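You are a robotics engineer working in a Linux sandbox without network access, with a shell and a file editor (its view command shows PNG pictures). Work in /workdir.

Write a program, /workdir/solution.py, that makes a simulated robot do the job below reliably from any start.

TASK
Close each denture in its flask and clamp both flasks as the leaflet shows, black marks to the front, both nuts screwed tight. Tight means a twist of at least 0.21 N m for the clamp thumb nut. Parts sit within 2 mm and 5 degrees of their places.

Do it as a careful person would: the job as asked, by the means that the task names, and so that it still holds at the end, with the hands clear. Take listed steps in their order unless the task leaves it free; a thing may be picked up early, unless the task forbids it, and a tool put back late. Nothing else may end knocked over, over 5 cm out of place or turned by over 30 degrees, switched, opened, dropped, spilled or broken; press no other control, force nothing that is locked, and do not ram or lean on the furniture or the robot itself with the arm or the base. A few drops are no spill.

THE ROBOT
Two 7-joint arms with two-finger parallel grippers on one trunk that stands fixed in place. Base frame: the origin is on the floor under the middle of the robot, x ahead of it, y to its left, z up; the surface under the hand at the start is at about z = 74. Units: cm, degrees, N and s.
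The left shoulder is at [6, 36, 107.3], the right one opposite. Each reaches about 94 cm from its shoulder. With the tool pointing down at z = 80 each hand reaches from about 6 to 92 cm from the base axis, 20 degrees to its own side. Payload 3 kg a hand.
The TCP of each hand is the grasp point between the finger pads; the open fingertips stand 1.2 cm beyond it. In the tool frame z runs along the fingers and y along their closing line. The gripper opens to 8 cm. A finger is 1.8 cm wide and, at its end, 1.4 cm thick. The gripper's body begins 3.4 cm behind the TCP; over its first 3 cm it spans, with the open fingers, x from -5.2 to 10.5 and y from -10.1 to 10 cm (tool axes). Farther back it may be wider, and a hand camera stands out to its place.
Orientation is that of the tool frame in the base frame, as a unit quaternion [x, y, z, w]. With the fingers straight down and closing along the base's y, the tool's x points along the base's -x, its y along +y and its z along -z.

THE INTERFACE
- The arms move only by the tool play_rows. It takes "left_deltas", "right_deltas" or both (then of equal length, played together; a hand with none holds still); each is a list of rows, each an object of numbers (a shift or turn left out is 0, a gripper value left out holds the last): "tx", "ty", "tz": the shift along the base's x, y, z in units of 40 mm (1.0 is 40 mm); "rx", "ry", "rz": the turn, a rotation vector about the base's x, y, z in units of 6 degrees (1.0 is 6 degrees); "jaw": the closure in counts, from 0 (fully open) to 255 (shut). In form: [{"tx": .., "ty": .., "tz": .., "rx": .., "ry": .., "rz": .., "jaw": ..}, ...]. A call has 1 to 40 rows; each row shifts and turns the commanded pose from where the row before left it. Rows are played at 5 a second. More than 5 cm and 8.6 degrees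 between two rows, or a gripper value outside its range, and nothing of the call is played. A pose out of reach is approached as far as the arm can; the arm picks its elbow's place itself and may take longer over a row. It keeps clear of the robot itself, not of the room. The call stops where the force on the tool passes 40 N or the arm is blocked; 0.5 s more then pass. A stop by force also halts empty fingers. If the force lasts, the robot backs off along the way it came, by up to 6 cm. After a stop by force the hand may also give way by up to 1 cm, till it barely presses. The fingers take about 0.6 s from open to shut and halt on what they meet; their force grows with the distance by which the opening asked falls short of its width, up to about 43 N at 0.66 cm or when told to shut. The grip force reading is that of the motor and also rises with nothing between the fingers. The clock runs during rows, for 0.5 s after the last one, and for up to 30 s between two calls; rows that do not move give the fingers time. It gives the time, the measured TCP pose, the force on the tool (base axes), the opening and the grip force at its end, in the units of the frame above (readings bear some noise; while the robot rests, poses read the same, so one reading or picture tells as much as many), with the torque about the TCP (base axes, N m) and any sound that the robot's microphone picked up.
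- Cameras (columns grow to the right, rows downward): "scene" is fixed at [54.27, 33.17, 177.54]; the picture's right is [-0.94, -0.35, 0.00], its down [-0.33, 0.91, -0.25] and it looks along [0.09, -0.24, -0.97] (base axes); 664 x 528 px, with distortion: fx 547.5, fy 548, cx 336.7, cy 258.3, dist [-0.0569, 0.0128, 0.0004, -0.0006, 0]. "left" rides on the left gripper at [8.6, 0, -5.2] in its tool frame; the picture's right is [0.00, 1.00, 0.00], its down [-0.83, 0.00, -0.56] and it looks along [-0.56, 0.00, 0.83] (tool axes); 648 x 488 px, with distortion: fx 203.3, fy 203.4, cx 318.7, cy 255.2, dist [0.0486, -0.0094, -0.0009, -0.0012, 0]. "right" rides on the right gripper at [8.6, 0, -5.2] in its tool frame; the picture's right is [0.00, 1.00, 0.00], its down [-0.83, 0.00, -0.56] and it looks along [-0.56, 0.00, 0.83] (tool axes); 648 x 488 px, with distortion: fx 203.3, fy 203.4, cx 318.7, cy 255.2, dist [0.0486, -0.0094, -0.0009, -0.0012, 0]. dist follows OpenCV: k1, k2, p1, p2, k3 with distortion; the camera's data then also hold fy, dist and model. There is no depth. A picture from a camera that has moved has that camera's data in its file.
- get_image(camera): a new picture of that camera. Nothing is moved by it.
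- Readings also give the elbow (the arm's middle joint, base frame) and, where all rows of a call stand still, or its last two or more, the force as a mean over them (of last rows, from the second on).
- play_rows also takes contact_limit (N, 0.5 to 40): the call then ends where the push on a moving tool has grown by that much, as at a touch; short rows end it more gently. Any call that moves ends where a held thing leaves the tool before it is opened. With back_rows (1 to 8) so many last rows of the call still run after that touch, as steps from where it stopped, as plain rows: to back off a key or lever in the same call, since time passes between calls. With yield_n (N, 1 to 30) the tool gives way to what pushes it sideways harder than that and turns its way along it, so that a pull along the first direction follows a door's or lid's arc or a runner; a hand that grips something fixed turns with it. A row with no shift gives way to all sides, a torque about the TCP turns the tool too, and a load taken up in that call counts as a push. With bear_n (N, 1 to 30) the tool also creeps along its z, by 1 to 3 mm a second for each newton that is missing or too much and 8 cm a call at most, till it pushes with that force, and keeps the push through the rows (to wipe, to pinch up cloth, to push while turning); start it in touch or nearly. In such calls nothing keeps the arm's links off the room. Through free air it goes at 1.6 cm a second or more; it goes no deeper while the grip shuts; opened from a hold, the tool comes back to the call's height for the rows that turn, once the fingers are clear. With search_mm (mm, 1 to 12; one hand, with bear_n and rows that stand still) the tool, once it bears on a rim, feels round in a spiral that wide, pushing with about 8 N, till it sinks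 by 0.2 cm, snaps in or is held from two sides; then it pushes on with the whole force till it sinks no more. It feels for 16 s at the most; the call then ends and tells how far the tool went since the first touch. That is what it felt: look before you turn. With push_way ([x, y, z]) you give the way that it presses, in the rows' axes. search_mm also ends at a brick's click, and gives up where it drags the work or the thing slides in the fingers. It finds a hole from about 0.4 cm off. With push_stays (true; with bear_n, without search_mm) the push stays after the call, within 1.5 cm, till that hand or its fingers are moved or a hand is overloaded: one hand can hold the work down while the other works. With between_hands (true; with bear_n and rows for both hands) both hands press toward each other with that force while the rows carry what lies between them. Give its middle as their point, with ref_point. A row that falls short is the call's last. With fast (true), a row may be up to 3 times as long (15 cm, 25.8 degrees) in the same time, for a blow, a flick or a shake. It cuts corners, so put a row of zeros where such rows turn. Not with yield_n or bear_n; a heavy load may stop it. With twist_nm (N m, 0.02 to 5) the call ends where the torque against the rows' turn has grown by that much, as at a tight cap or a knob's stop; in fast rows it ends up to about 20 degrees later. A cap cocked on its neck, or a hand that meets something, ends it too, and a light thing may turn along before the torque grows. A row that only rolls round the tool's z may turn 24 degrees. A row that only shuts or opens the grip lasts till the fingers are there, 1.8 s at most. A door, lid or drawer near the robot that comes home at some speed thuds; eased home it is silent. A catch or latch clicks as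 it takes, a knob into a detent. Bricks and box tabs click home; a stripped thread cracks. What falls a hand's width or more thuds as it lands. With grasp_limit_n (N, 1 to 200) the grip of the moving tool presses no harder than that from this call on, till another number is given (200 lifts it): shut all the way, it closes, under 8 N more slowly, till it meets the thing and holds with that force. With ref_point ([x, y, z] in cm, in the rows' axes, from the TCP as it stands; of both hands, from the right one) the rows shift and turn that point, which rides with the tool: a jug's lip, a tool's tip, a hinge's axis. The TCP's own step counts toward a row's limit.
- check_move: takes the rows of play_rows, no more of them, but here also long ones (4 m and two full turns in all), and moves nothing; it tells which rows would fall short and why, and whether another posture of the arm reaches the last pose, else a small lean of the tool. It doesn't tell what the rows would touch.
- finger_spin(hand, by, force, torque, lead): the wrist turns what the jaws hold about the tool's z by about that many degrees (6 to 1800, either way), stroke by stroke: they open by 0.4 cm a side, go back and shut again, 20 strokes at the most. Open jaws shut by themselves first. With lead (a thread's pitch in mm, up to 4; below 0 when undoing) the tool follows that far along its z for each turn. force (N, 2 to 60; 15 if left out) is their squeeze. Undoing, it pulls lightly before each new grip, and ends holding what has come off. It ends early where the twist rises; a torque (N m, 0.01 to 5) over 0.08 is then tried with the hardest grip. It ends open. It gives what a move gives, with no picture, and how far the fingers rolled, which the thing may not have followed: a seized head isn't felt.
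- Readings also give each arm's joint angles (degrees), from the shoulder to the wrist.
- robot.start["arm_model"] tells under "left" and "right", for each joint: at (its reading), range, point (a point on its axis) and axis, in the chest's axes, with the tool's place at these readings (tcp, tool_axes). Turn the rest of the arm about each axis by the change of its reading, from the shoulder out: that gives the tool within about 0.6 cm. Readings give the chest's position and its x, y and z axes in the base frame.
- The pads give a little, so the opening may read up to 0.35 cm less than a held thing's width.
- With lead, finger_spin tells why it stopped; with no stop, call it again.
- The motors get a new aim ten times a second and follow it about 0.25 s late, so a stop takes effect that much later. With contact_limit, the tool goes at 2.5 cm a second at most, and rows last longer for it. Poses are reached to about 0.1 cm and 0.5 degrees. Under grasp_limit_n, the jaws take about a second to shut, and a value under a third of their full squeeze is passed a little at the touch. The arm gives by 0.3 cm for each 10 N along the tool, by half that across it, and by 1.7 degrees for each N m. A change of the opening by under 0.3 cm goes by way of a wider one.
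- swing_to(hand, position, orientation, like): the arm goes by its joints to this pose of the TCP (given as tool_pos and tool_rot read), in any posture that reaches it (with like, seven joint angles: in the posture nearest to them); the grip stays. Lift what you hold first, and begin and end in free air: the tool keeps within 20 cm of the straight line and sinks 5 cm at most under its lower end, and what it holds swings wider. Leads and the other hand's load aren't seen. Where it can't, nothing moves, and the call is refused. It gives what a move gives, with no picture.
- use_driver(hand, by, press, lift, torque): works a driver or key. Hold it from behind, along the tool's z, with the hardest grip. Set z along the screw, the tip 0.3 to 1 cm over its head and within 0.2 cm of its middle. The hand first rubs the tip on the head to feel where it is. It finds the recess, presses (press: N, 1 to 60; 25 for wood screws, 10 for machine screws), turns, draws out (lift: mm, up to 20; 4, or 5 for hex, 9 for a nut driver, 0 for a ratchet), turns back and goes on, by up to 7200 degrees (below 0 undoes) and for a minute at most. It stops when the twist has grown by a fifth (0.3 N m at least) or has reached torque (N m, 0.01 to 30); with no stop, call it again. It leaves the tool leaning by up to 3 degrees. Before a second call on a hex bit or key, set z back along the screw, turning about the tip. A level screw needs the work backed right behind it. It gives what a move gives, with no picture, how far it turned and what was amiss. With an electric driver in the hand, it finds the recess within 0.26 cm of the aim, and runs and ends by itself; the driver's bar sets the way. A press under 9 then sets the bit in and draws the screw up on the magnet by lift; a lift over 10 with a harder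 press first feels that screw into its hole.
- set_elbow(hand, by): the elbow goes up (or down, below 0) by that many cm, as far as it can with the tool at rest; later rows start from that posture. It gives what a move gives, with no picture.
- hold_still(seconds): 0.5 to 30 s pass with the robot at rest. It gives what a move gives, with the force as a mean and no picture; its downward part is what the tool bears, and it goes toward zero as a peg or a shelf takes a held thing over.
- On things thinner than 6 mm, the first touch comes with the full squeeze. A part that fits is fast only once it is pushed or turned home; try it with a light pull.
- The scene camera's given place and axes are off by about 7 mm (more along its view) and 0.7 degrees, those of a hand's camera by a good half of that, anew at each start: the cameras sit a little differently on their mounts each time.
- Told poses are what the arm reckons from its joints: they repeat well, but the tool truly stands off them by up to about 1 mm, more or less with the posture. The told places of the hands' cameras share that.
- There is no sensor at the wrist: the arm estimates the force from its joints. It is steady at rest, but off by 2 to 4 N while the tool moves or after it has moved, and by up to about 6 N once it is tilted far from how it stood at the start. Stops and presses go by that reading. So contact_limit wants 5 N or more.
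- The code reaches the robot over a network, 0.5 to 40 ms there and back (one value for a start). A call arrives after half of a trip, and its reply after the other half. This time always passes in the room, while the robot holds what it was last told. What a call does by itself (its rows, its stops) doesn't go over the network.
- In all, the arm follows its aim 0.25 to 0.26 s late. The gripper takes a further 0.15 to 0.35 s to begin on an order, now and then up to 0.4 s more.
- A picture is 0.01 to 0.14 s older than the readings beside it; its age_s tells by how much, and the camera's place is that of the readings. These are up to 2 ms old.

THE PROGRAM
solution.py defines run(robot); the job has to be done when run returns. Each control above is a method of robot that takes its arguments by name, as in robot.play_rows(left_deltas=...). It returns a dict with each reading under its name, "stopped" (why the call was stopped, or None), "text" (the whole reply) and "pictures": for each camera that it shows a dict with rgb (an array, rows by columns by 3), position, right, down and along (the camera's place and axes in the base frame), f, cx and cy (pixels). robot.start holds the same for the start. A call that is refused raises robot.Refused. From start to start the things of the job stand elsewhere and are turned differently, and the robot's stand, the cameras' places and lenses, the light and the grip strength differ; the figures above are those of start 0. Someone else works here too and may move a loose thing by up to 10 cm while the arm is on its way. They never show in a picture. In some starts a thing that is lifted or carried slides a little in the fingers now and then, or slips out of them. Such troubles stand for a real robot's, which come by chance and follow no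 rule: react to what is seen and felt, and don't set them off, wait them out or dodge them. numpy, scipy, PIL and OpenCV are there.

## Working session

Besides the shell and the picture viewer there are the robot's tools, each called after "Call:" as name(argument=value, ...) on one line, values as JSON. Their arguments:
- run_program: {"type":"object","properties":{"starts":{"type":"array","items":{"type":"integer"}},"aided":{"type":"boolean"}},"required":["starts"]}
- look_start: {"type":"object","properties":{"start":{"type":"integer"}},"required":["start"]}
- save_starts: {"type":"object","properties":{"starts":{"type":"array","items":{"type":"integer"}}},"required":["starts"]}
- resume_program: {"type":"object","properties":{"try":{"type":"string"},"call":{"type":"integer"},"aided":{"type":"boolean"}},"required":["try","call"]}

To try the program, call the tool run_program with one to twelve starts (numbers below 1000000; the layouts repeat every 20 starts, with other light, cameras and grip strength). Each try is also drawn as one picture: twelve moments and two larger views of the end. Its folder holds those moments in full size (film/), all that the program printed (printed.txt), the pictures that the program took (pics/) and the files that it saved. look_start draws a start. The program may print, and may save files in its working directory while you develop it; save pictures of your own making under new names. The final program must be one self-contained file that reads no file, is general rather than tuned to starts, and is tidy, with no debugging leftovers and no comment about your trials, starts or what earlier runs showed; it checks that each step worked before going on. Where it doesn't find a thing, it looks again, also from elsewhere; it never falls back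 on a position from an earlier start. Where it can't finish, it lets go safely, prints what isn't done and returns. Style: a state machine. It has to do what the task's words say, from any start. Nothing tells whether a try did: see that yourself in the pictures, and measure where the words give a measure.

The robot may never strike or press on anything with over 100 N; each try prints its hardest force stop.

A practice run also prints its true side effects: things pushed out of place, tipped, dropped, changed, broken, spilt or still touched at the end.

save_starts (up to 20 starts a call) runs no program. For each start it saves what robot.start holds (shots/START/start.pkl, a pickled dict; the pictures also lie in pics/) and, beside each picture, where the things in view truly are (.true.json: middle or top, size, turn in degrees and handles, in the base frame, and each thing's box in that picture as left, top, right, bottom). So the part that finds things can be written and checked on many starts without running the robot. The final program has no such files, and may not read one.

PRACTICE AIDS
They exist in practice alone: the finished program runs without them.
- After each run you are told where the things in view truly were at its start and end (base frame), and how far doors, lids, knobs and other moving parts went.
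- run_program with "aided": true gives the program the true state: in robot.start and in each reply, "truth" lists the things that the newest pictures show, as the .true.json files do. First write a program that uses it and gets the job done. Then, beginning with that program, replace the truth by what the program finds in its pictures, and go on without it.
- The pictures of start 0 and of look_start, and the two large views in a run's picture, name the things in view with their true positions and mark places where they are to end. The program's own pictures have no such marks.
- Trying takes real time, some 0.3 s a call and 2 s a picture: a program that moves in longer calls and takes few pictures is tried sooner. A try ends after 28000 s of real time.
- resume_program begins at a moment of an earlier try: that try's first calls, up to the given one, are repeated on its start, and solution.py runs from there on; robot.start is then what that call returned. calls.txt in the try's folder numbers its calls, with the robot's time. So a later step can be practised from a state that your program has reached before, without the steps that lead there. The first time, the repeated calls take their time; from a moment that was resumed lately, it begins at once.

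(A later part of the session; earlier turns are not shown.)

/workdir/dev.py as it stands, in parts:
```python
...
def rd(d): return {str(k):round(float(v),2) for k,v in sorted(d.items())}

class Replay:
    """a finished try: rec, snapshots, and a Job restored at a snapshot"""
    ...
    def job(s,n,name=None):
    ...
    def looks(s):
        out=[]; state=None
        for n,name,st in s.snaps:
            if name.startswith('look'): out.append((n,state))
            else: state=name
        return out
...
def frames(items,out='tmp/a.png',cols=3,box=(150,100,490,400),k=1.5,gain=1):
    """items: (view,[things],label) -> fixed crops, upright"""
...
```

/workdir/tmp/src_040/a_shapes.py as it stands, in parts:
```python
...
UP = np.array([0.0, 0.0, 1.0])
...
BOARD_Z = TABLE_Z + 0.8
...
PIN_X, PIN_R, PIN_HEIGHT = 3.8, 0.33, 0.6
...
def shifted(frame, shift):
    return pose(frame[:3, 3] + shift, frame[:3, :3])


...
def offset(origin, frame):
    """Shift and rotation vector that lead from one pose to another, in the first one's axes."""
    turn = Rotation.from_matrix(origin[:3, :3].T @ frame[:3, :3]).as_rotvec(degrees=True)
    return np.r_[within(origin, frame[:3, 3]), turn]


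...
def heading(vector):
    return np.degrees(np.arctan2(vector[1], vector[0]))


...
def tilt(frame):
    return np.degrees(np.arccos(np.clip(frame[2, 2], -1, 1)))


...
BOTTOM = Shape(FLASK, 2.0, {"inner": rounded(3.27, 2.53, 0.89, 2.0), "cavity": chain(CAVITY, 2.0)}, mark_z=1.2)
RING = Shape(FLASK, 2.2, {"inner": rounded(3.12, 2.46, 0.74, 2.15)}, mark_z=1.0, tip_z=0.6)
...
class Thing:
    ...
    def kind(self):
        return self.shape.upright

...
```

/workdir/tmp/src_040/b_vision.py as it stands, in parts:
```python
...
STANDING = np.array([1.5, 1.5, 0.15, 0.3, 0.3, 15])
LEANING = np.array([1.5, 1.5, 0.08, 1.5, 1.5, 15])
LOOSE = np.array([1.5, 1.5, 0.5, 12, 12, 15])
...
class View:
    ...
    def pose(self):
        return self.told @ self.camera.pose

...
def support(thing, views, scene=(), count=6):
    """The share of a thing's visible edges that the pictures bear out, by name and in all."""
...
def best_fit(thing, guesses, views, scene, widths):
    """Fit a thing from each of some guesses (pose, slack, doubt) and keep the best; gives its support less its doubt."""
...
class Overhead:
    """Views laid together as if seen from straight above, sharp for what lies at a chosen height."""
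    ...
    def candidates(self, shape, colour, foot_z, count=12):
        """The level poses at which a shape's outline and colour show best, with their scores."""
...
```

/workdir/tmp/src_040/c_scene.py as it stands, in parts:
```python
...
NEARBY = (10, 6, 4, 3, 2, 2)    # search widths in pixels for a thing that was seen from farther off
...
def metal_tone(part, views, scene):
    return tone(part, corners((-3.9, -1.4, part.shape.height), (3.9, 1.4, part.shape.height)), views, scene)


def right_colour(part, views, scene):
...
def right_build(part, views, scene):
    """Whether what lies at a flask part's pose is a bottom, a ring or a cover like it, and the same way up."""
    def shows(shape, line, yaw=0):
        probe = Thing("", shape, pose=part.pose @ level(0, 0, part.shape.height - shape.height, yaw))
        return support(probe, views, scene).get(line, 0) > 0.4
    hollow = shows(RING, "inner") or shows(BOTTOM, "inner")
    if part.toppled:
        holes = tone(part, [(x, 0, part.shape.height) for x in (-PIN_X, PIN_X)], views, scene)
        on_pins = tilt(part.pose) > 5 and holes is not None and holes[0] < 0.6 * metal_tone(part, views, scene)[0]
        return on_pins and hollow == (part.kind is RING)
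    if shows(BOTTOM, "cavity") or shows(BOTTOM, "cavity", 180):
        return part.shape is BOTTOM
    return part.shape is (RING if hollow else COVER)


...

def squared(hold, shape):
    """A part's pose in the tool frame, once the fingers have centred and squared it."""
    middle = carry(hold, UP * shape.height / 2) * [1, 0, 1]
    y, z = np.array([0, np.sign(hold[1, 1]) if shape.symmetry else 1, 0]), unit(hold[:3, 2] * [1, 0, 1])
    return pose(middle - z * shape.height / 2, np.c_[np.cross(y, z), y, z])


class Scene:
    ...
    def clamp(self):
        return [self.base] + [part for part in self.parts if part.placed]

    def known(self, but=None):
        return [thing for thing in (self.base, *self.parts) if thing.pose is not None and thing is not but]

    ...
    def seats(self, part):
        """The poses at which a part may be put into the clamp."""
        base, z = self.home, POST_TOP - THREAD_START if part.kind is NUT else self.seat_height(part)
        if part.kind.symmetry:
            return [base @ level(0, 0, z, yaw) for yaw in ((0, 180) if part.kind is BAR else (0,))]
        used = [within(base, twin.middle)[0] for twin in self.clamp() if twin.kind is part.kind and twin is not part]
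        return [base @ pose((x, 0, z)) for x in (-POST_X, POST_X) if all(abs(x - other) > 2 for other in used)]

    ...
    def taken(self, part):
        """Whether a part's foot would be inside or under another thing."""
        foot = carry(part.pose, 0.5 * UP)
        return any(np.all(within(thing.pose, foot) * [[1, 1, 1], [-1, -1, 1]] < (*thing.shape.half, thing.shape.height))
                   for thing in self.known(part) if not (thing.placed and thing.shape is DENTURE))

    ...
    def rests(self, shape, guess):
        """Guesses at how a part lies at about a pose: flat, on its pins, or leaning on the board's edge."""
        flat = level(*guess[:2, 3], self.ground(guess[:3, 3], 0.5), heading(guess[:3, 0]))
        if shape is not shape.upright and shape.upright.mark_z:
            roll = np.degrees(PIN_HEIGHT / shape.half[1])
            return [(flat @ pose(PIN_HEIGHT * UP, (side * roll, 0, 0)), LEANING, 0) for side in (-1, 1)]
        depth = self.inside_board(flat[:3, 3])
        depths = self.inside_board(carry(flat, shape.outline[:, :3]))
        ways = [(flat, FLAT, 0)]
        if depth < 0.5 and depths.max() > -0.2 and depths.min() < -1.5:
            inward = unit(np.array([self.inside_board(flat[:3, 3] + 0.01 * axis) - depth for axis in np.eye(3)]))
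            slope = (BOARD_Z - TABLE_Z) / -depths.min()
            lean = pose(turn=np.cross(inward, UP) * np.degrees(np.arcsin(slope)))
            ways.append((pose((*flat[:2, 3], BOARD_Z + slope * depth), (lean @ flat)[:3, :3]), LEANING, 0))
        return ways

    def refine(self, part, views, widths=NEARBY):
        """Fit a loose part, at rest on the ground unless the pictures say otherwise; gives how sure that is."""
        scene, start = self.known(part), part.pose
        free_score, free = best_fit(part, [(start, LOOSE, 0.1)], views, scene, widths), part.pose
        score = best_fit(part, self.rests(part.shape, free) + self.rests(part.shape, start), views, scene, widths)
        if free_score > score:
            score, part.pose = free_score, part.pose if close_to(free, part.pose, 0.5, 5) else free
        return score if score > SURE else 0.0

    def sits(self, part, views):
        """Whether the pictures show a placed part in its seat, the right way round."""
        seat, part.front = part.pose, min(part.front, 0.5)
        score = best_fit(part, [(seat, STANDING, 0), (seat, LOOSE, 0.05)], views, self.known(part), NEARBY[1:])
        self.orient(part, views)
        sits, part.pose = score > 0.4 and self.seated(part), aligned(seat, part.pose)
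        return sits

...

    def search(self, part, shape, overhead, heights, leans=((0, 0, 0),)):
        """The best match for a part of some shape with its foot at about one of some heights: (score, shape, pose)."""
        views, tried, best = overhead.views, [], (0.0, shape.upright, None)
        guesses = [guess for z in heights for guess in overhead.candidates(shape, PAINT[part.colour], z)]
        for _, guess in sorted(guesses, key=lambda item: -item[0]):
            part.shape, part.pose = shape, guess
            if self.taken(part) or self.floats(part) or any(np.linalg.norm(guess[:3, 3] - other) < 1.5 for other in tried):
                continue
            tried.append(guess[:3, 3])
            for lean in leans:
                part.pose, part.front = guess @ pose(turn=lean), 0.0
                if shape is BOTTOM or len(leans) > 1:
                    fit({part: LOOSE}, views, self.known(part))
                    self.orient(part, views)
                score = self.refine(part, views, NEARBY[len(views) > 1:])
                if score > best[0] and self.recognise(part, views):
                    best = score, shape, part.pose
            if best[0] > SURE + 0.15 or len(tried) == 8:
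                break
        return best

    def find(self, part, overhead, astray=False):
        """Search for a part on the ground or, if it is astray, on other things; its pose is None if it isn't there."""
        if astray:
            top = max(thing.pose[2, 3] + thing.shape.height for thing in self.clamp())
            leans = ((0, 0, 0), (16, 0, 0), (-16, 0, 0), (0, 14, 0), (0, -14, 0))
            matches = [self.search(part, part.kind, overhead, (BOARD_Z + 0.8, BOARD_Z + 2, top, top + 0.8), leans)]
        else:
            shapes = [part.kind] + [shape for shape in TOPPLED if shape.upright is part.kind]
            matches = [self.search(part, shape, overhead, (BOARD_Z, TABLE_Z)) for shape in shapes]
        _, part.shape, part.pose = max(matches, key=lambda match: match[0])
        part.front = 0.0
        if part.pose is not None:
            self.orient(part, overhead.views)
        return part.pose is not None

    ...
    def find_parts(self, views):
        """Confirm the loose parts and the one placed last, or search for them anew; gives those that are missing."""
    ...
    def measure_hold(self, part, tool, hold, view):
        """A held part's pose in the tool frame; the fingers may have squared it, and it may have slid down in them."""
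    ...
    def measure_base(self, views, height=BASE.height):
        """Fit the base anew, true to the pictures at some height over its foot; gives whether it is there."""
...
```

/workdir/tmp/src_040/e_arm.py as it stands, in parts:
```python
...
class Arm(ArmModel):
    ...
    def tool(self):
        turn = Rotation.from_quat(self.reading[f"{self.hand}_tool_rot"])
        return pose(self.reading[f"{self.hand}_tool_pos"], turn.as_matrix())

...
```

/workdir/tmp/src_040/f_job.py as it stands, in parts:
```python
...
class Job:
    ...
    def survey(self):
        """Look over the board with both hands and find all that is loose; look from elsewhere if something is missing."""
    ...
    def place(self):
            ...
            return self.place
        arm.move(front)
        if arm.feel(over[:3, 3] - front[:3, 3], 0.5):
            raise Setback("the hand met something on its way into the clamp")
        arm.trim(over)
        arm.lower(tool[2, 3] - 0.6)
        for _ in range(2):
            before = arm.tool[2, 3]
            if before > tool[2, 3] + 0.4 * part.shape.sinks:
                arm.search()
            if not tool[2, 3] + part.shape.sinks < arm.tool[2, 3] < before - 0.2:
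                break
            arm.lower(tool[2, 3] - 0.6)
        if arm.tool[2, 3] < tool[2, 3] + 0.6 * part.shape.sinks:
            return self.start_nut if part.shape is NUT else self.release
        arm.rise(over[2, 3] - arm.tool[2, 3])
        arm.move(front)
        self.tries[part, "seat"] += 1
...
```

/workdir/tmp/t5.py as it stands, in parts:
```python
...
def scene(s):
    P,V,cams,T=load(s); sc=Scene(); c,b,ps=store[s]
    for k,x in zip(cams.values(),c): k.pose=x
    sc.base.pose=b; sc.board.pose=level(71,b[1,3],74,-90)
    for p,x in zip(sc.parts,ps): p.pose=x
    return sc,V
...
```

```bash
cd /workdir && cat > tmp/a.py <<'E'
from tmp.sv import *
items=[]
for r,n in (('040_start41',217),('040_start43',360),('040_start42',287)):
    R=Replay(r); j=R.job(n,'look'); a=j.arm; j.measure_hold(a,j.view); p=a.held
    print(a.hold[:3,3],rd(support(p,[j.view],j.scene.known(p)))); items.append((j.view,[p],n))
frames(items,box=(215,250,425,440),k=2.2)
E
./py tmp/a.py; cat tmp/held.py | head -30; sed -n '/^class Match/,/^class Overhead/p' src/b_vision.py; grep -n "^HELD\|^SLID\|^STACKED\|^LOOSE\|^FLAT" src/b_vision.py
```

```text
[-0.56 -0.09  1.93] {'all': 0.67, 'cavity': 0.74, 'foot': 0.96, 'inner': 0.7, 'rim': 0.51}
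[-0.65 -0.16  1.84] {'all': 0.69, 'cavity': 0.72, 'foot': 0.91, 'inner': 0.63, 'rim': 0.64}
[-0.55 -0.01  1.86] {'all': 0.67, 'cavity': 0.69, 'foot': 0.89, 'inner': 0.72, 'rim': 0.53}
from dev import *
def tname(p): return {'yellow spring': 'yellow clamp spring', 'black nut': 'clamp thumb nut', 'clamp base': 'flask clamp base'}.get(p.name, p.name)
def mid(p): return carry(p.pose,UP*(POST_TOP if p.shape is BASE else p.shape.height+(.6 if p.shape.mark_z else 0))/2)
def tr(p,v):
    ts=[t for t in v.picture['truth'] or [] if t['name']==tname(p)]
    return min(ts,key=lambda t:np.linalg.norm(t['centre']-p.middle)) if ts else None
def cases(globs,states=('grasp','place')):
    for g in globs:
        for d in sorted(glob.glob('runs/'+g)):
            R=Replay(d[5:])
            for n,s in R.looks():
                if s in states:
                    j=R.job(n,'look'); j.tag=f'{d[5:8]}_{d[14:]}:{n}'; j.state=s; j.R=R; j.n=n; yield j
if __name__=='__main__':
    for j in cases(['028_start[02]','030_*']):
        p=j.plan.part; p.pose=j.arm.tool@j.arm.hold; t=tr(p,j.view)
        if j.state=='grasp': h0=j.arm.hold; last=np.zeros(3)
        p.pose=j.arm.tool@h0
        if t:
            d=(t['centre']-mid(p))@j.arm.tool[:3,:3]
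            if np.abs(d-last).max()>.28 or abs(t['tilt']-tilt(p.pose))>3: print(j.tag,j.state,p.name,d,'tilt',t['tilt'],round(tilt(p.pose)),'w',j.arm.opening,'gf',j.arm.reading[j.arm.hand+'_grip_force'])
            last=d
class Match:
    """The edges of a thing, each paired with the nearest clear edge of a picture."""

    def __init__(self, thing, view, scene, width):
        self.thing, self.view = thing, view
        named = thing.shape.edges(within(thing.pose, view.pose[:3, 3]))
        rows = np.vstack(list(named.values()))
        names = np.repeat(list(named), [len(line) for line in named.values()])
        seen = view.sees(carry(thing.pose, rows[:, :3]), [other for other in scene if other is not thing])
        self.points, self.names = rows[seen, :3], names[seen]
        self.usable = len(self.points) >= 8
        if not self.usable:
            return
        pixels = view.project(carry(thing.pose, self.points))
        along = unit(view.project(carry(thing.pose, self.points + 0.01 * rows[seen, 3:])) - pixels)
        self.normals = along[:, ::-1] * [1, -1]
        steps = np.arange(-width - 1.5, width + 1.51, 0.5)
        line = pixels[:, None] + self.normals[:, None] * steps[:, None]
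        colours = sum(view.sample(line + along[:, None] * k) for k in (-1, 0, 1)) / 3
        slope = np.linalg.norm((colours[:, 4:] - colours[:, :-4]) @ thing.shape.channels, axis=2)
        slope /= np.sqrt(colours.mean(axis=(1, 2)).clip(0.2))[:, None]
        peak = (slope[:, 1:-1] >= slope[:, :-2]) & (slope[:, 1:-1] > slope[:, 2:])
        merit = peak * np.minimum(slope[:, 1:-1], np.sqrt(0.3 * slope[:, 1:-1])) * np.exp(-(steps[3:-3] / width) ** 2)
        best, row = merit.argmax(axis=1), np.arange(len(merit))
        a, b, c = slope[row, best], slope[row, best + 1], slope[row, best + 2]
        self.misses = steps[best + 3] + np.clip(0.25 * (a - c) / np.minimum(a - 2 * b + c, -1e-6), -0.25, 0.25)
        self.targets = pixels + self.normals * self.misses[:, None]
        self.weights = np.clip((b - 0.06) / 0.14, 0, 1) * peak[row, best]
        blur = 1 + (SHAPE_ERROR * view.picture["f"] / np.linalg.norm(view.pose[:3, 3] - thing.middle)) ** 2
        self.trust = self.weights * np.where(self.names == "foot", 0.3, 1) / blur    # shadows blur a foot

    def linearised(self):
        """Misses in pixels, and how they change with the thing's pose and with the camera's."""
        frame = inverse(self.view.pose) @ self.thing.pose
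        points = carry(frame, self.points)
        misses = np.sum((self.view.pixels(points) - self.targets) * self.normals, axis=1)
        depth = points[:, 2:]
        slope = np.c_[self.normals, -np.sum(self.normals * points[:, :2] / depth, axis=1)]
        slope *= self.view.picture["f"] / depth
        own = slope @ frame[:3, :3]
        return (misses, np.c_[own, np.radians(np.cross(self.points, own))],
                -np.c_[slope, np.radians(np.cross(points, slope))])


def matches(thing, views, scene, width):
    return [match for match in (Match(thing, view, scene, width) for view in views) if match.usable]


def best_views(thing, views, count=6):
    """The views that show a thing largest."""
    def rank(view):
        share = view.shows(view.project(carry(thing.pose, thing.shape.rim[:, :3]))).mean()
        return share < 0.3, np.linalg.norm(view.pose[:3, 3] - thing.middle)
    return sorted(views, key=rank)[:count]


def fit(slack, views, scene=(), widths=(6, 4, 3, 2, 2), count=6):
    """Move things and cameras (the keys of slack) till the things' edges lie on those of the pictures."""
    slots = {item: slice(6 * i, 6 * i + 6) for i, item in enumerate(slack)}
    starts = {item: pose() if isinstance(item, Camera) else item.pose for item in slack}
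    chosen = {item: best_views(item, views, count) for item in slack if isinstance(item, Thing)}
    stiffness = np.concatenate(list(slack.values())) ** -2.0
    for width in widths:
        pairs = [match for thing in chosen for match in matches(thing, chosen[thing], scene, width)]
        for scale in (width / 2, max(width / 5, 0.5)):
            normal = np.diag(stiffness)
            pull = stiffness * np.concatenate([offset(starts[item], item.pose) for item in slack])
            for match in pairs:
                misses, by_thing, by_camera = match.linearised()
                rows = np.zeros((len(misses), len(pull)))
                rows[:, slots[match.thing]] = by_thing
                if match.view.camera in slots:
                    rows[:, slots[match.view.camera]] = by_camera
                weighted = rows.T * match.trust / (1 + (misses / scale) ** 2)
                normal += weighted @ rows
                pull += weighted @ misses
            step = -np.linalg.solve(normal, pull)
            for item, slot in slots.items():
                item.pose = item.pose @ pose(step[slot][:3], step[slot][3:])


def support(thing, views, scene=(), count=6):
    """The share of a thing's visible edges that the pictures bear out, by name and in all."""
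    pairs = matches(thing, best_views(thing, views, count), scene, 2.5)
    if not pairs:
        return {"all": 0.0}
    names = np.concatenate([match.names for match in pairs])
    good = np.concatenate([match.weights * np.exp(-(match.misses / 1.1) ** 4) for match in pairs])
    return {"all": good.mean(), **{name: good[names == name].mean() for name in set(names)}}


def best_fit(thing, guesses, views, scene, widths):
    """Fit a thing from each of some guesses (pose, slack, doubt) and keep the best; gives its support less its doubt."""
    tries = []
    for thing.pose, slack, doubt in guesses:
        fit({thing: slack}, views, scene, widths)
        tries.append((support(thing, views, scene)["all"] - doubt, thing.pose))
    score, thing.pose = max(tries, key=lambda item: item[0])
    return score


def likeness(colours, name):
    """How well colours (1 is the board's grey) go with a name, from 0 to 1."""
    red, green, blue = np.moveaxis(colours / (colours.mean(axis=-1, keepdims=True) + 0.1), -1, 0)
    value = {"blue": (blue - red) / 0.4 * (blue > 1.1 * green),
             "yellow": (np.minimum(red, green) - blue) / 0.4,
             "red": (red - green - np.maximum(green - blue, 0)) / 0.4,
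             "dark": (0.95 - colours.max(axis=-1)) / 0.3}
    return np.clip(value.get(name, np.ones_like(red)), 0, 1)


class Overhead:
5:FLAT = np.array([1.5, 1.5, 0.02, 0.2, 0.2, 15])       # how far a fit may stray, in the thing's axes
8:LOOSE = np.array([1.5, 1.5, 0.5, 12, 12, 15])
9:HELD = np.array([0.4, 0.15, 0.1, 1, 4, 1])
10:SLID = np.array([0.1, 0.15, 0.3, 1, 4, 1])
11:STACKED = np.array([0.3, 0.3, 0.05, 0.2, 0.2, 1])
```

View /workdir/tmp/a.png

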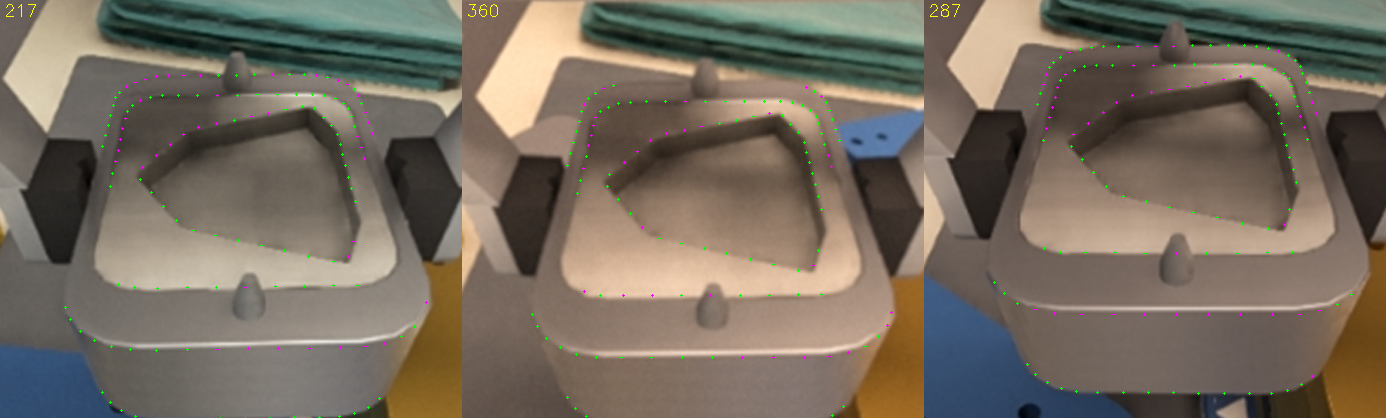

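```bash
cd /workdir && cat > tmp/a.py <<'E'
from tmp.ed import ed
ed('f',"""            if before > tool[2, 3] + 0.4 * part.shape.sinks:
""","""            if before > tool[2, 3] + (0.12 if tilt(goal) > 1 else 0.4 * part.shape.sinks):
""")
from tmp.sv import *
R=Replay('040_start42')
for end in (346,390):
    j,vs=survey(R,end); sc=j.scene; p=sc.parts[4]; p.placed=False; seat=sc.seats(p)[0]
    for g in (seat,seat@pose((0,0,.55),(12,0,0)),seat@pose((0,0,.55),(-12,0,0))):
        p.pose=g; s=sc.refine(p,vs,NEARBY[1:]); print(end,round(s,2),offset(seat,p.pose),sc.taken(p),right_colour(p,vs,sc.known(p)),right_build(p,vs,sc.known(p)),rd(support(p,vs,sc.known(p))))
    p.pose=None; ov=Overhead(vs); top=max(t.pose[2,3]+t.shape.height for t in sc.clamp())
    print(' '.join(f'{s:.2f}{g[:3,3].round(1)}{heading(g[:3,0]):.0f}' for s,g in sorted([g for z in (BOARD_Z+.8,BOARD_Z+2,top,top+.8) for g in ov.candidates(BOTTOM,'',z)],key=lambda x:-x[0]) if np.linalg.norm(g[:2,3]-seat[:2,3])<4))
E
./py tmp/a.py; sed -n '/^class Overhead/,$p' src/b_vision.py
```

```text
346 0.0 [-0.01  0.02  0.06 -0.19  4.34 -2.24] False True False {'all': 0.39, 'cavity': 0.25, 'foot': 0.47, 'inner': 0.45, 'rim': 0.4}
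346 0.0 [ 0.14  0.05  0.6   9.74  0.38 -0.41] False True False {'all': 0.37, 'cavity': 0.22, 'foot': 0.49, 'inner': 0.43, 'rim': 0.35}
346 0.73 [  0.19   0.23   0.51 -11.82  -0.22  -0.8 ] False True True {'all': 0.83, 'cavity': 0.8, 'foot': 0.83, 'inner': 0.83, 'rim': 0.85}
0.51[74.6 -1.8 82.5]93 0.49[74.4 -1.8 81.7]86 0.22[73.8 -1.6 75.6]93
390 0.85 [ 0.09 -0.08 -6.88  0.02  0.01  0.16] True False False {'all': 0.85, 'rim': 0.85}
390 0.83 [-0.04 -0.07 -6.87  0.02 -0.   -0.17] True False False {'all': 0.83, 'rim': 0.83}
390 0.85 [ 0.09 -0.08 -6.87  0.02  0.01  0.22] True False False {'all': 0.85, 'rim': 0.85}
0.53[74.6 -1.8 82.5]86 0.51[74.4 -1.8 81.7]86 0.25[74.  -1.6 75.6]93
class Overhead:
    """Views laid together as if seen from straight above, sharp for what lies at a chosen height."""

    def __init__(self, views, low=WORK_LOW, high=WORK_HIGH):
        self.views, self.low, self.high, self.layers = views, np.array(low), np.array(high), {}

    def layer(self, z):
        """Edge directions (as complex numbers of twice their angle) and colours at a height."""
        z = round(z * 2.5) / 2.5
        if z not in self.layers:
            points = grid(self.low, self.high, z, CELL).astype(np.float32)
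            edges, colours, total = 0, 0, 1e-9
            for view in self.views:
                pixels = view.project(points)
                weight = view.shows(pixels) * (20 / np.linalg.norm(points - view.pose[:3, 3], axis=2)) ** 4
                colour = view.sample(pixels, mode=cv2.INTER_LINEAR)
                slope = cv2.Sobel(colour, -1, 1, 0) + 1j * cv2.Sobel(colour, -1, 0, 1)
                square = np.sum(slope ** 2, axis=2)
                edges = edges + weight * square / (np.abs(square) + 0.8)
                colours, total = colours + weight[..., None] * colour, total + weight
            self.layers[z] = edges / total, colours / total[..., None]
        return self.layers[z]

    def candidates(self, shape, colour, foot_z, count=12):
        """The level poses at which a shape's outline and colour show best, with their scores."""
        edges, colours = self.layer(foot_z + (shape.widest_z or shape.height))
        paint = likeness(colours, colour).astype(np.float32)
        loop = np.vstack([shape.outline, *shape.lines.values()]) if shape is DENTURE else shape.outline
        reach = int(np.linalg.norm(shape.half) / CELL) + 3
        yaws = np.arange(0, max(shape.symmetry, 1), min(10, 35 / shape.half[0]))
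        best, best_yaw = np.zeros(paint.shape), np.zeros(paint.shape)
        for yaw in yaws:
            turn = level(0, 0, 0, yaw)
            cells = np.rint(carry(turn, loop[:, :3])[:, :2] / CELL).astype(np.int32) + reach
            kernel = np.zeros((2 * reach + 1,) * 2, complex)
            np.add.at(kernel, (cells[:, 1], cells[:, 0]), -(carry(turn, loop[:, 3:]) @ [1, 1j, 0]) ** 2 / len(loop))
            score = sum(cv2.filter2D(part(edges).astype(np.float32), -1, cv2.GaussianBlur(part(kernel).copy(), (0, 0), 0.8))
                        for part in (np.real, np.imag))
            if colour:
                inside = cv2.fillConvexPoly(np.zeros(kernel.shape, np.float32), cv2.convexHull(cells), 1)
                score *= cv2.filter2D(paint, -1, inside / inside.sum())
            best_yaw[score > best] = yaw
            best = np.maximum(best, score)
        found = []
        while len(found) < count and best.max() > 0.05:
            row, column = np.unravel_index(best.argmax(), best.shape)
            x, y = self.low + CELL * np.array([column, row])
            found.append((best[row, column], level(x, y, foot_z, best_yaw[row, column])))
            cv2.circle(best, (int(column), int(row)), int(1.5 * shape.half[1] / CELL), 0, -1)
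        return found
```

```bash
cd /workdir && cat > tmp/a.py <<'E'
from tmp.ed import ed
ed('c',"""        if free_score > score:
""","""        if free_score > score or self.taken(part):
""",
"""    def search(self, part, shape, overhead, heights, leans=((0, 0, 0),)):
""","""    def search(self, part, shape, overhead, heights, leans=((0, 0, 0),), hints=()):
""",
"""        for _, guess in sorted(guesses, key=lambda item: -item[0]):
""","""        for guess in [*hints, *(guess for _, guess in sorted(guesses, key=lambda item: -item[0]))]:
""",
"""            leans = ((0, 0, 0), (16, 0, 0), (-16, 0, 0), (0, 14, 0), (0, -14, 0))
            matches = [self.search(part, part.kind, overhead, (BOARD_Z + 0.8, BOARD_Z + 2, top, top + 0.8), leans)]
""","""            leans = ((0, 0, 0), (14, 0, 0), (-14, 0, 0), (0, 14, 0), (0, -14, 0))
            hints = [shifted(seat, self.aside + part.kind.sinks * UP) for seat in self.seats(part)]
            matches = [self.search(part, part.kind, overhead, (BOARD_Z + 0.8, BOARD_Z + 2, top, top + 0.8), leans, hints)]
""")
from tmp.sv import *
R=Replay('040_start42')
for end in (346,390,434):
    j,vs=survey(R,end); sc=j.scene; p=sc.parts[4]; t=time.time(); print([x.name for x in sc.find_parts(vs)],p.pose is not None and offset(sc.seats(p)[0],p.pose),time.time()-t)
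E
./py tmp/a.py; cat tmp/scen.py; cat tmp/inject.py
```

```text
[] [ 0.  0.  0.  0.  0. -0.] 5.872896909713745
[] [  0.11   0.25   0.53 -11.98  -0.12  -0.9 ] 12.601478338241577
[] [  0.14   0.21   0.52 -12.    -0.14  -0.9 ] 12.178210973739624

def _take(job, part):
    pl = job.planner.grasp(part, part.pose, job.planner.obstacles(part))
    if not pl or pl.cost > 6: _log('SKIP', part.name); return None
    job.plan = pl; job.approach(); job.grasp(); return pl.arm
def _flip(job, i):
    part = job.scene.parts[i]; giver = _take(job, part)
    if not giver: return
    taker = job.other(giver); T = [t for t in TOPPLED if t.upright is part.kind][-1]
    job.measure_hold(giver, job.look_from(giver, pose(MEETING) @ attitude(0, 0, -90 * giver.side) @ DOWN @ inverse(aligned(giver.hold, DOWN))))
    P = part.pose @ inverse(T.righting); taking = shifted(attitude(-90 * taker.side, 90), carry(P, (0, 0, T.tip_z + 1.2)))
    taker.open(2 * T.half[1] + 2); taker.move(taking @ pose((0, 0, -22))); taker.trim(taking @ pose((0, 0, -3))); taker.look(); taker.feel(3 * taking[:3, 2], 0.3, 12)
    taker.grip(Thing(part.name, T, pose=P)); job.plan.arm, taker.held, part.shape = taker, part, T
    giver.release(); giver.move(giver.tool @ pose((0, 0, -10)))
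    job.measure_hold(taker, job.look_from(taker, pose(MEETING) @ attitude(-90 * taker.side)))
    where = next(job.planner.free_spots(taker, [], 2)); tool = where @ inverse(taker.hold)
    job.travel(taker, shifted(tool, 1.5 * UP)); taker.lower(tool[2, 3] - 1); taker.release(); part.pose = where; taker.rise(4); taker.look()
def _lay(job, i, pitch=-62):
    """lay a spring or nut on its side"""
    part = job.scene.parts[i]; o, g, w = job.planner.grips[part.shape]; keep = job.planner.grips[part.shape]
    m = g[:, 2, 0] < -0.1; job.planner.grips[part.shape] = [o[m] * 0, g[m], w[m]]
    arm = _take(job, part); job.planner.grips[part.shape] = keep
    if not arm: return
    T = [t for t in TOPPLED if t.upright is part.kind][0]
    arm.hold = pose(carry(arm.hold, UP * part.shape.height / 2)) @ inverse(attitude(0, pitch)) @ pose(-3.0 * UP); part.shape = T
    where = next(job.planner.free_spots(arm, [], 3)); job.travel(arm, where @ inverse(arm.hold)); arm.open(6); part.pose = where; arm.rise(6); arm.look()
def _drop(job, i, at, pitch=0, roll=0):
    part = job.scene.parts[i]; arm = _take(job, part)
    if not arm: return
    if np.ndim(at) == 0: at = next(job.planner.free_spots(arm, [], 2))[:3, 3] + at * UP
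    else: at = carry(job.scene.base.pose, at)
    job.travel(arm, arm.reachable(pose(at) @ attitude(-90 * arm.side, pitch, roll))); arm.open(8); part.pose = None; arm.rise(4); arm.look()
def _do(job, *steps):
    job.survey()
    for f, *a in steps:
        try: f(job, *a)
        except Setback as e:
            if job.recover() == job.park: job.park()
    for f, i, *a in steps: p = job.scene.parts[i]; p.shape = p.kind
    job.tries.clear(); job.planner.refused.clear(); _log('SCENARIO DONE')

_play = Arm.play; _grip = Arm.grip; _RNG = []
def _g(s, thing):
    if not _RNG: _RNG.append(np.random.default_rng(int(abs(s.robot.start['left_tool_pos'][0]) * 1000) + _SEED))
    _grip(s, thing); s._doom = thing in _J[0].scene.parts and not thing.toppled and _RNG[0].random() < _P(thing) and not getattr(thing, '_fell', 0)
def _p(s, rows, **o):
    if s.held and getattr(s, '_doom', 0) and len(rows) > 4 and not o:
        s._doom = 0; s.held._fell = 1; k = _RNG[0].integers(2, min(len(rows), 11)); _log('INJECT', s.held.name, k, len(rows))
        s.call(rows[:k - 1] + [{**rows[k - 1], 'jaw': float(max(255 * (1 - (s.opening + 1.5) / 8), 0))}] + rows[k:k + 1]); s.call([{'jaw': 255}])
        raise Setback('dropped on purpose')
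    return _play(s, rows, **o)
Arm.play, Arm.grip = _p, _g
```

```bash
cd /workdir && cat > tmp/a.py <<'E'
from tmp.ed import ed
ed('c',"""        score = best_fit(part, [(seat, STANDING, 0), (seat, LOOSE, 0.05)], views, self.known(part), NEARBY[1:])
""","""        guesses = [(seat, STANDING, 0), (seat, LOOSE, 0.05)]
        if part.kind.half[0] > PIN_X:
            guesses += [(seat @ rocked, LEANING, 0.05) for rocked in on_pins(part.kind)]
        score = best_fit(part, guesses, views, self.known(part), NEARBY[1:])
""",
"""            roll = np.degrees(PIN_HEIGHT / shape.half[1])
            return [(flat @ pose(PIN_HEIGHT * UP, (side * roll, 0, 0)), LEANING, 0) for side in (-1, 1)]
""","""            return [(flat @ rocked, LEANING, 0) for rocked in on_pins(shape)]
""",
"""        on_pins = tilt(part.pose) > 5 and holes is not None and holes[0] < 0.6 * metal_tone(part, views, scene)[0]
        return on_pins and hollow == (part.kind is RING)
""","""        underside = holes is not None and holes[0] < 0.6 * metal_tone(part, views, scene)[0]
        return underside and tilt(part.pose) > 5 and hollow == (part.kind is RING)
""",
"""def squared(hold, shape):
""",'''def on_pins(shape):
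    """The two ways in which a part rocks over when two pins are under it."""
    return [pose(PIN_HEIGHT * UP, (side * np.degrees(PIN_HEIGHT / shape.half[1]), 0, 0)) for side in (-1, 1)]


def squared(hold, shape):
''')
ed('f',"""        part.front = 0.0
        return self.park
""","""        part.front, self.unsure = 0.0, True
        return self.park
""")
from tmp.sv import *
bad=0;tot=0
for d in sorted(glob.glob('runs/040_*')):
    R=Replay(d[5:]); ls=[n for n,s in R.looks() if s=='check']
    for a,b in zip(ls,ls[1:]):
        if b-a>4: continue
        j=R.job(b,'look'); v=R.job(a,'look').view; p=j.plan.part; j.scene.measure_base([v,j.view],j.seat[2,3]); tot+=1
        if not j.scene.sits(p,[v,j.view]): print(d,b,p.name)
print(tot)
E
./py tmp/a.py; grep -n "SETBACK" runs/033_start13/log.txt | head -3; EXTRA="MOST_SETBACKS=4" ./resume 033_start13 602 recover
```

```text
runs/040_start42 298 silver flask bottom
73
188: 602 SETBACK the black nut isn't in the fingers as it should be
202: 704 SETBACK the black nut isn't where it was
219: 855 SETBACK there is no way to get at the black nut/workdir/runs/033_start13 602 recover
```

Call:
resume_program(try="033_start13", call=602, aided=true)

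```text
start 13: the program ran to its end; ended at 1479 s after 174 calls; force stops 0; side effects: none; picture: runs/041_start13/film.png
truly, at the start (base frame, cm): brass flask bottom middle [55.6, 26.3, 76.0], turned -15.0 degrees; pink denture middle [73.5, 36.0, 75.6], turned -90.0 degrees; brass flask ring middle [81.9, 37.5, 76.2], turned 83.0 degrees; brass flask cover middle [73.5, 25.0, 75.6], turned -90.0 degrees; silver flask bottom middle [62.8, 12.1, 76.1], turned 82.0 degrees; red denture middle [73.5, -19.0, 75.6], turned -90.0 degrees; silver flask ring middle [57.5, -22.4, 76.2], turned 63.0 degrees; silver flask cover middle [73.5, -8.0, 75.6], turned -90.0 degrees; blue press bar middle [54.5, 6.8, 75.0], turned -94.0 degrees; yellow clamp spring middle [84.0, 0.1, 75.9], turned 100.0 degrees; yellow clamp spring middle [94.3, 33.5, 75.1], turned -7.0 degrees; clamp thumb nut middle [80.7, -4.7, 75.6], turned 66.0 degrees; clamp thumb nut middle [82.0, -13.5, 75.6], turned -90.0 degrees; teal t-shirt middle [68.6, -45.0, 78.5], its own corners (two of the hem, then the upper outer ends) [[73.0, -31.4, 74.6], [70.5, -45.0, 74.5], [60.9, -36.4, 74.7], [76.5, -38.0, 74.5]], the middle of its top edge [67.7, -58.9, 75.3], 13% lying open; flask clamp base middle [74.0, 8.5, 83.0], turned -90.0 degrees; grey parts board middle [71.0, 8.5, 75.0], turned -90.0 degrees
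truly, at the end (base frame, cm): brass flask bottom middle [73.9, 8.5, 77.8], turned -90.0 degrees; brass flask ring middle [73.9, 8.5, 79.9], turned -90.0 degrees; brass flask cover middle [73.8, 8.4, 81.5], turned -90.0 degrees; silver flask bottom middle [73.9, 8.4, 83.0], turned -91.0 degrees; silver flask ring middle [73.9, 8.4, 85.1], turned -91.0 degrees; silver flask cover middle [73.9, 8.4, 86.7], turned -90.0 degrees; blue press bar middle [73.9, 8.5, 87.4], turned -91.0 degrees; yellow clamp spring middle [74.0, 14.6, 89.0], turned 37.0 degrees; yellow clamp spring middle [73.9, 2.3, 89.0], turned -16.0 degrees; clamp thumb nut middle [74.0, 14.7, 90.9], turned 52.0 degrees; clamp thumb nut middle [73.9, 2.3, 90.9], turned -30.0 degrees; teal t-shirt middle [68.6, -45.0, 78.5], its own corners (two of the hem, then the upper outer ends) [[73.0, -31.4, 74.6], [70.5, -45.0, 74.5], [60.9, -36.4, 74.7], [76.5, -38.0, 74.5]], the middle of its top edge [67.7, -58.9, 75.3], 13% lying open; folded teal t-shirt middle [75.1, 60.3, 76.9], turned -89.0 degrees; grey laundry basket middle [81.5, -45.0, 76.5], turned -90.0 degrees; folded teal t-shirt middle [75.7, 60.7, 74.9], turned -91.0 degrees; teal t-shirt middle [93.6, -45.0, 78.5], its own corners (two of the hem, then the upper outer ends) [[96.0, -30.9, 74.6], [95.4, -44.8, 74.5], [84.8, -37.6, 74.7], [100.4, -37.0, 74.5]], the middle of its top edge [94.6, -59.0, 75.3], 13% lying open
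Both flasks are closed and clamped.
```

```bash
cd /workdir; ./lg 041_start13 150 | head -14; EXTRA="$(cat tmp/inject.py)
_SEED=1
_P=lambda t:.25
MOST_SETBACKS=10" ./build
```

```text
 0 recover cpu1
 3 survey cpu1
 49 TOPPLED black nut ERR [0.04 0.09 0.06] yaw -92.2 tilt 0.0/90
 50 CHOOSE black nut [87.8 -8. 75.6] c30 right yrp[-175. 0. 30.] [-0. 0. 2.3] o4.7 [] f0.0 
 61 hold [-1.21 0. 2.03] pitch 30.0 w2.92 s0.36 ERR [0.18 0.01 0.07] yaw -89.7 tilt 0.3/90
 61 tip_over cpu7
 61 park cpu7
 64 lower touch=True above=0.67 
 70 CHOOSE black nut [71.6 -9.1 75.6] c9 left yrp[-80. -0. 0.] [0. 0. 1.4] o4.7 [] direct f0.0 
 81 hold [0.06 0. 1.45] pitch 0.7 w3.0 s0.78 ERR [ 0.02 0. -0.01] yaw 0.0 tilt 0.5/0
 85 hold [0.01 0.01 1.44] pitch 0.9 w3.0 s0.83 ERR [ 0.06 -0.06 -0. ] yaw 0.0 tilt 0.4/0
 90 lower touch=True above=0.62 
 91 finger_spin ['fingers rolled: 360.0', 'strokes: 4']
 94 CHECK True black nut [ 0.01 -0.01 -0.18 -0. 0. -0.69] ERR [ 0.03 -0.07 -0.05] yaw 0.0 tilt 0.0/0
2027 solution.py
```

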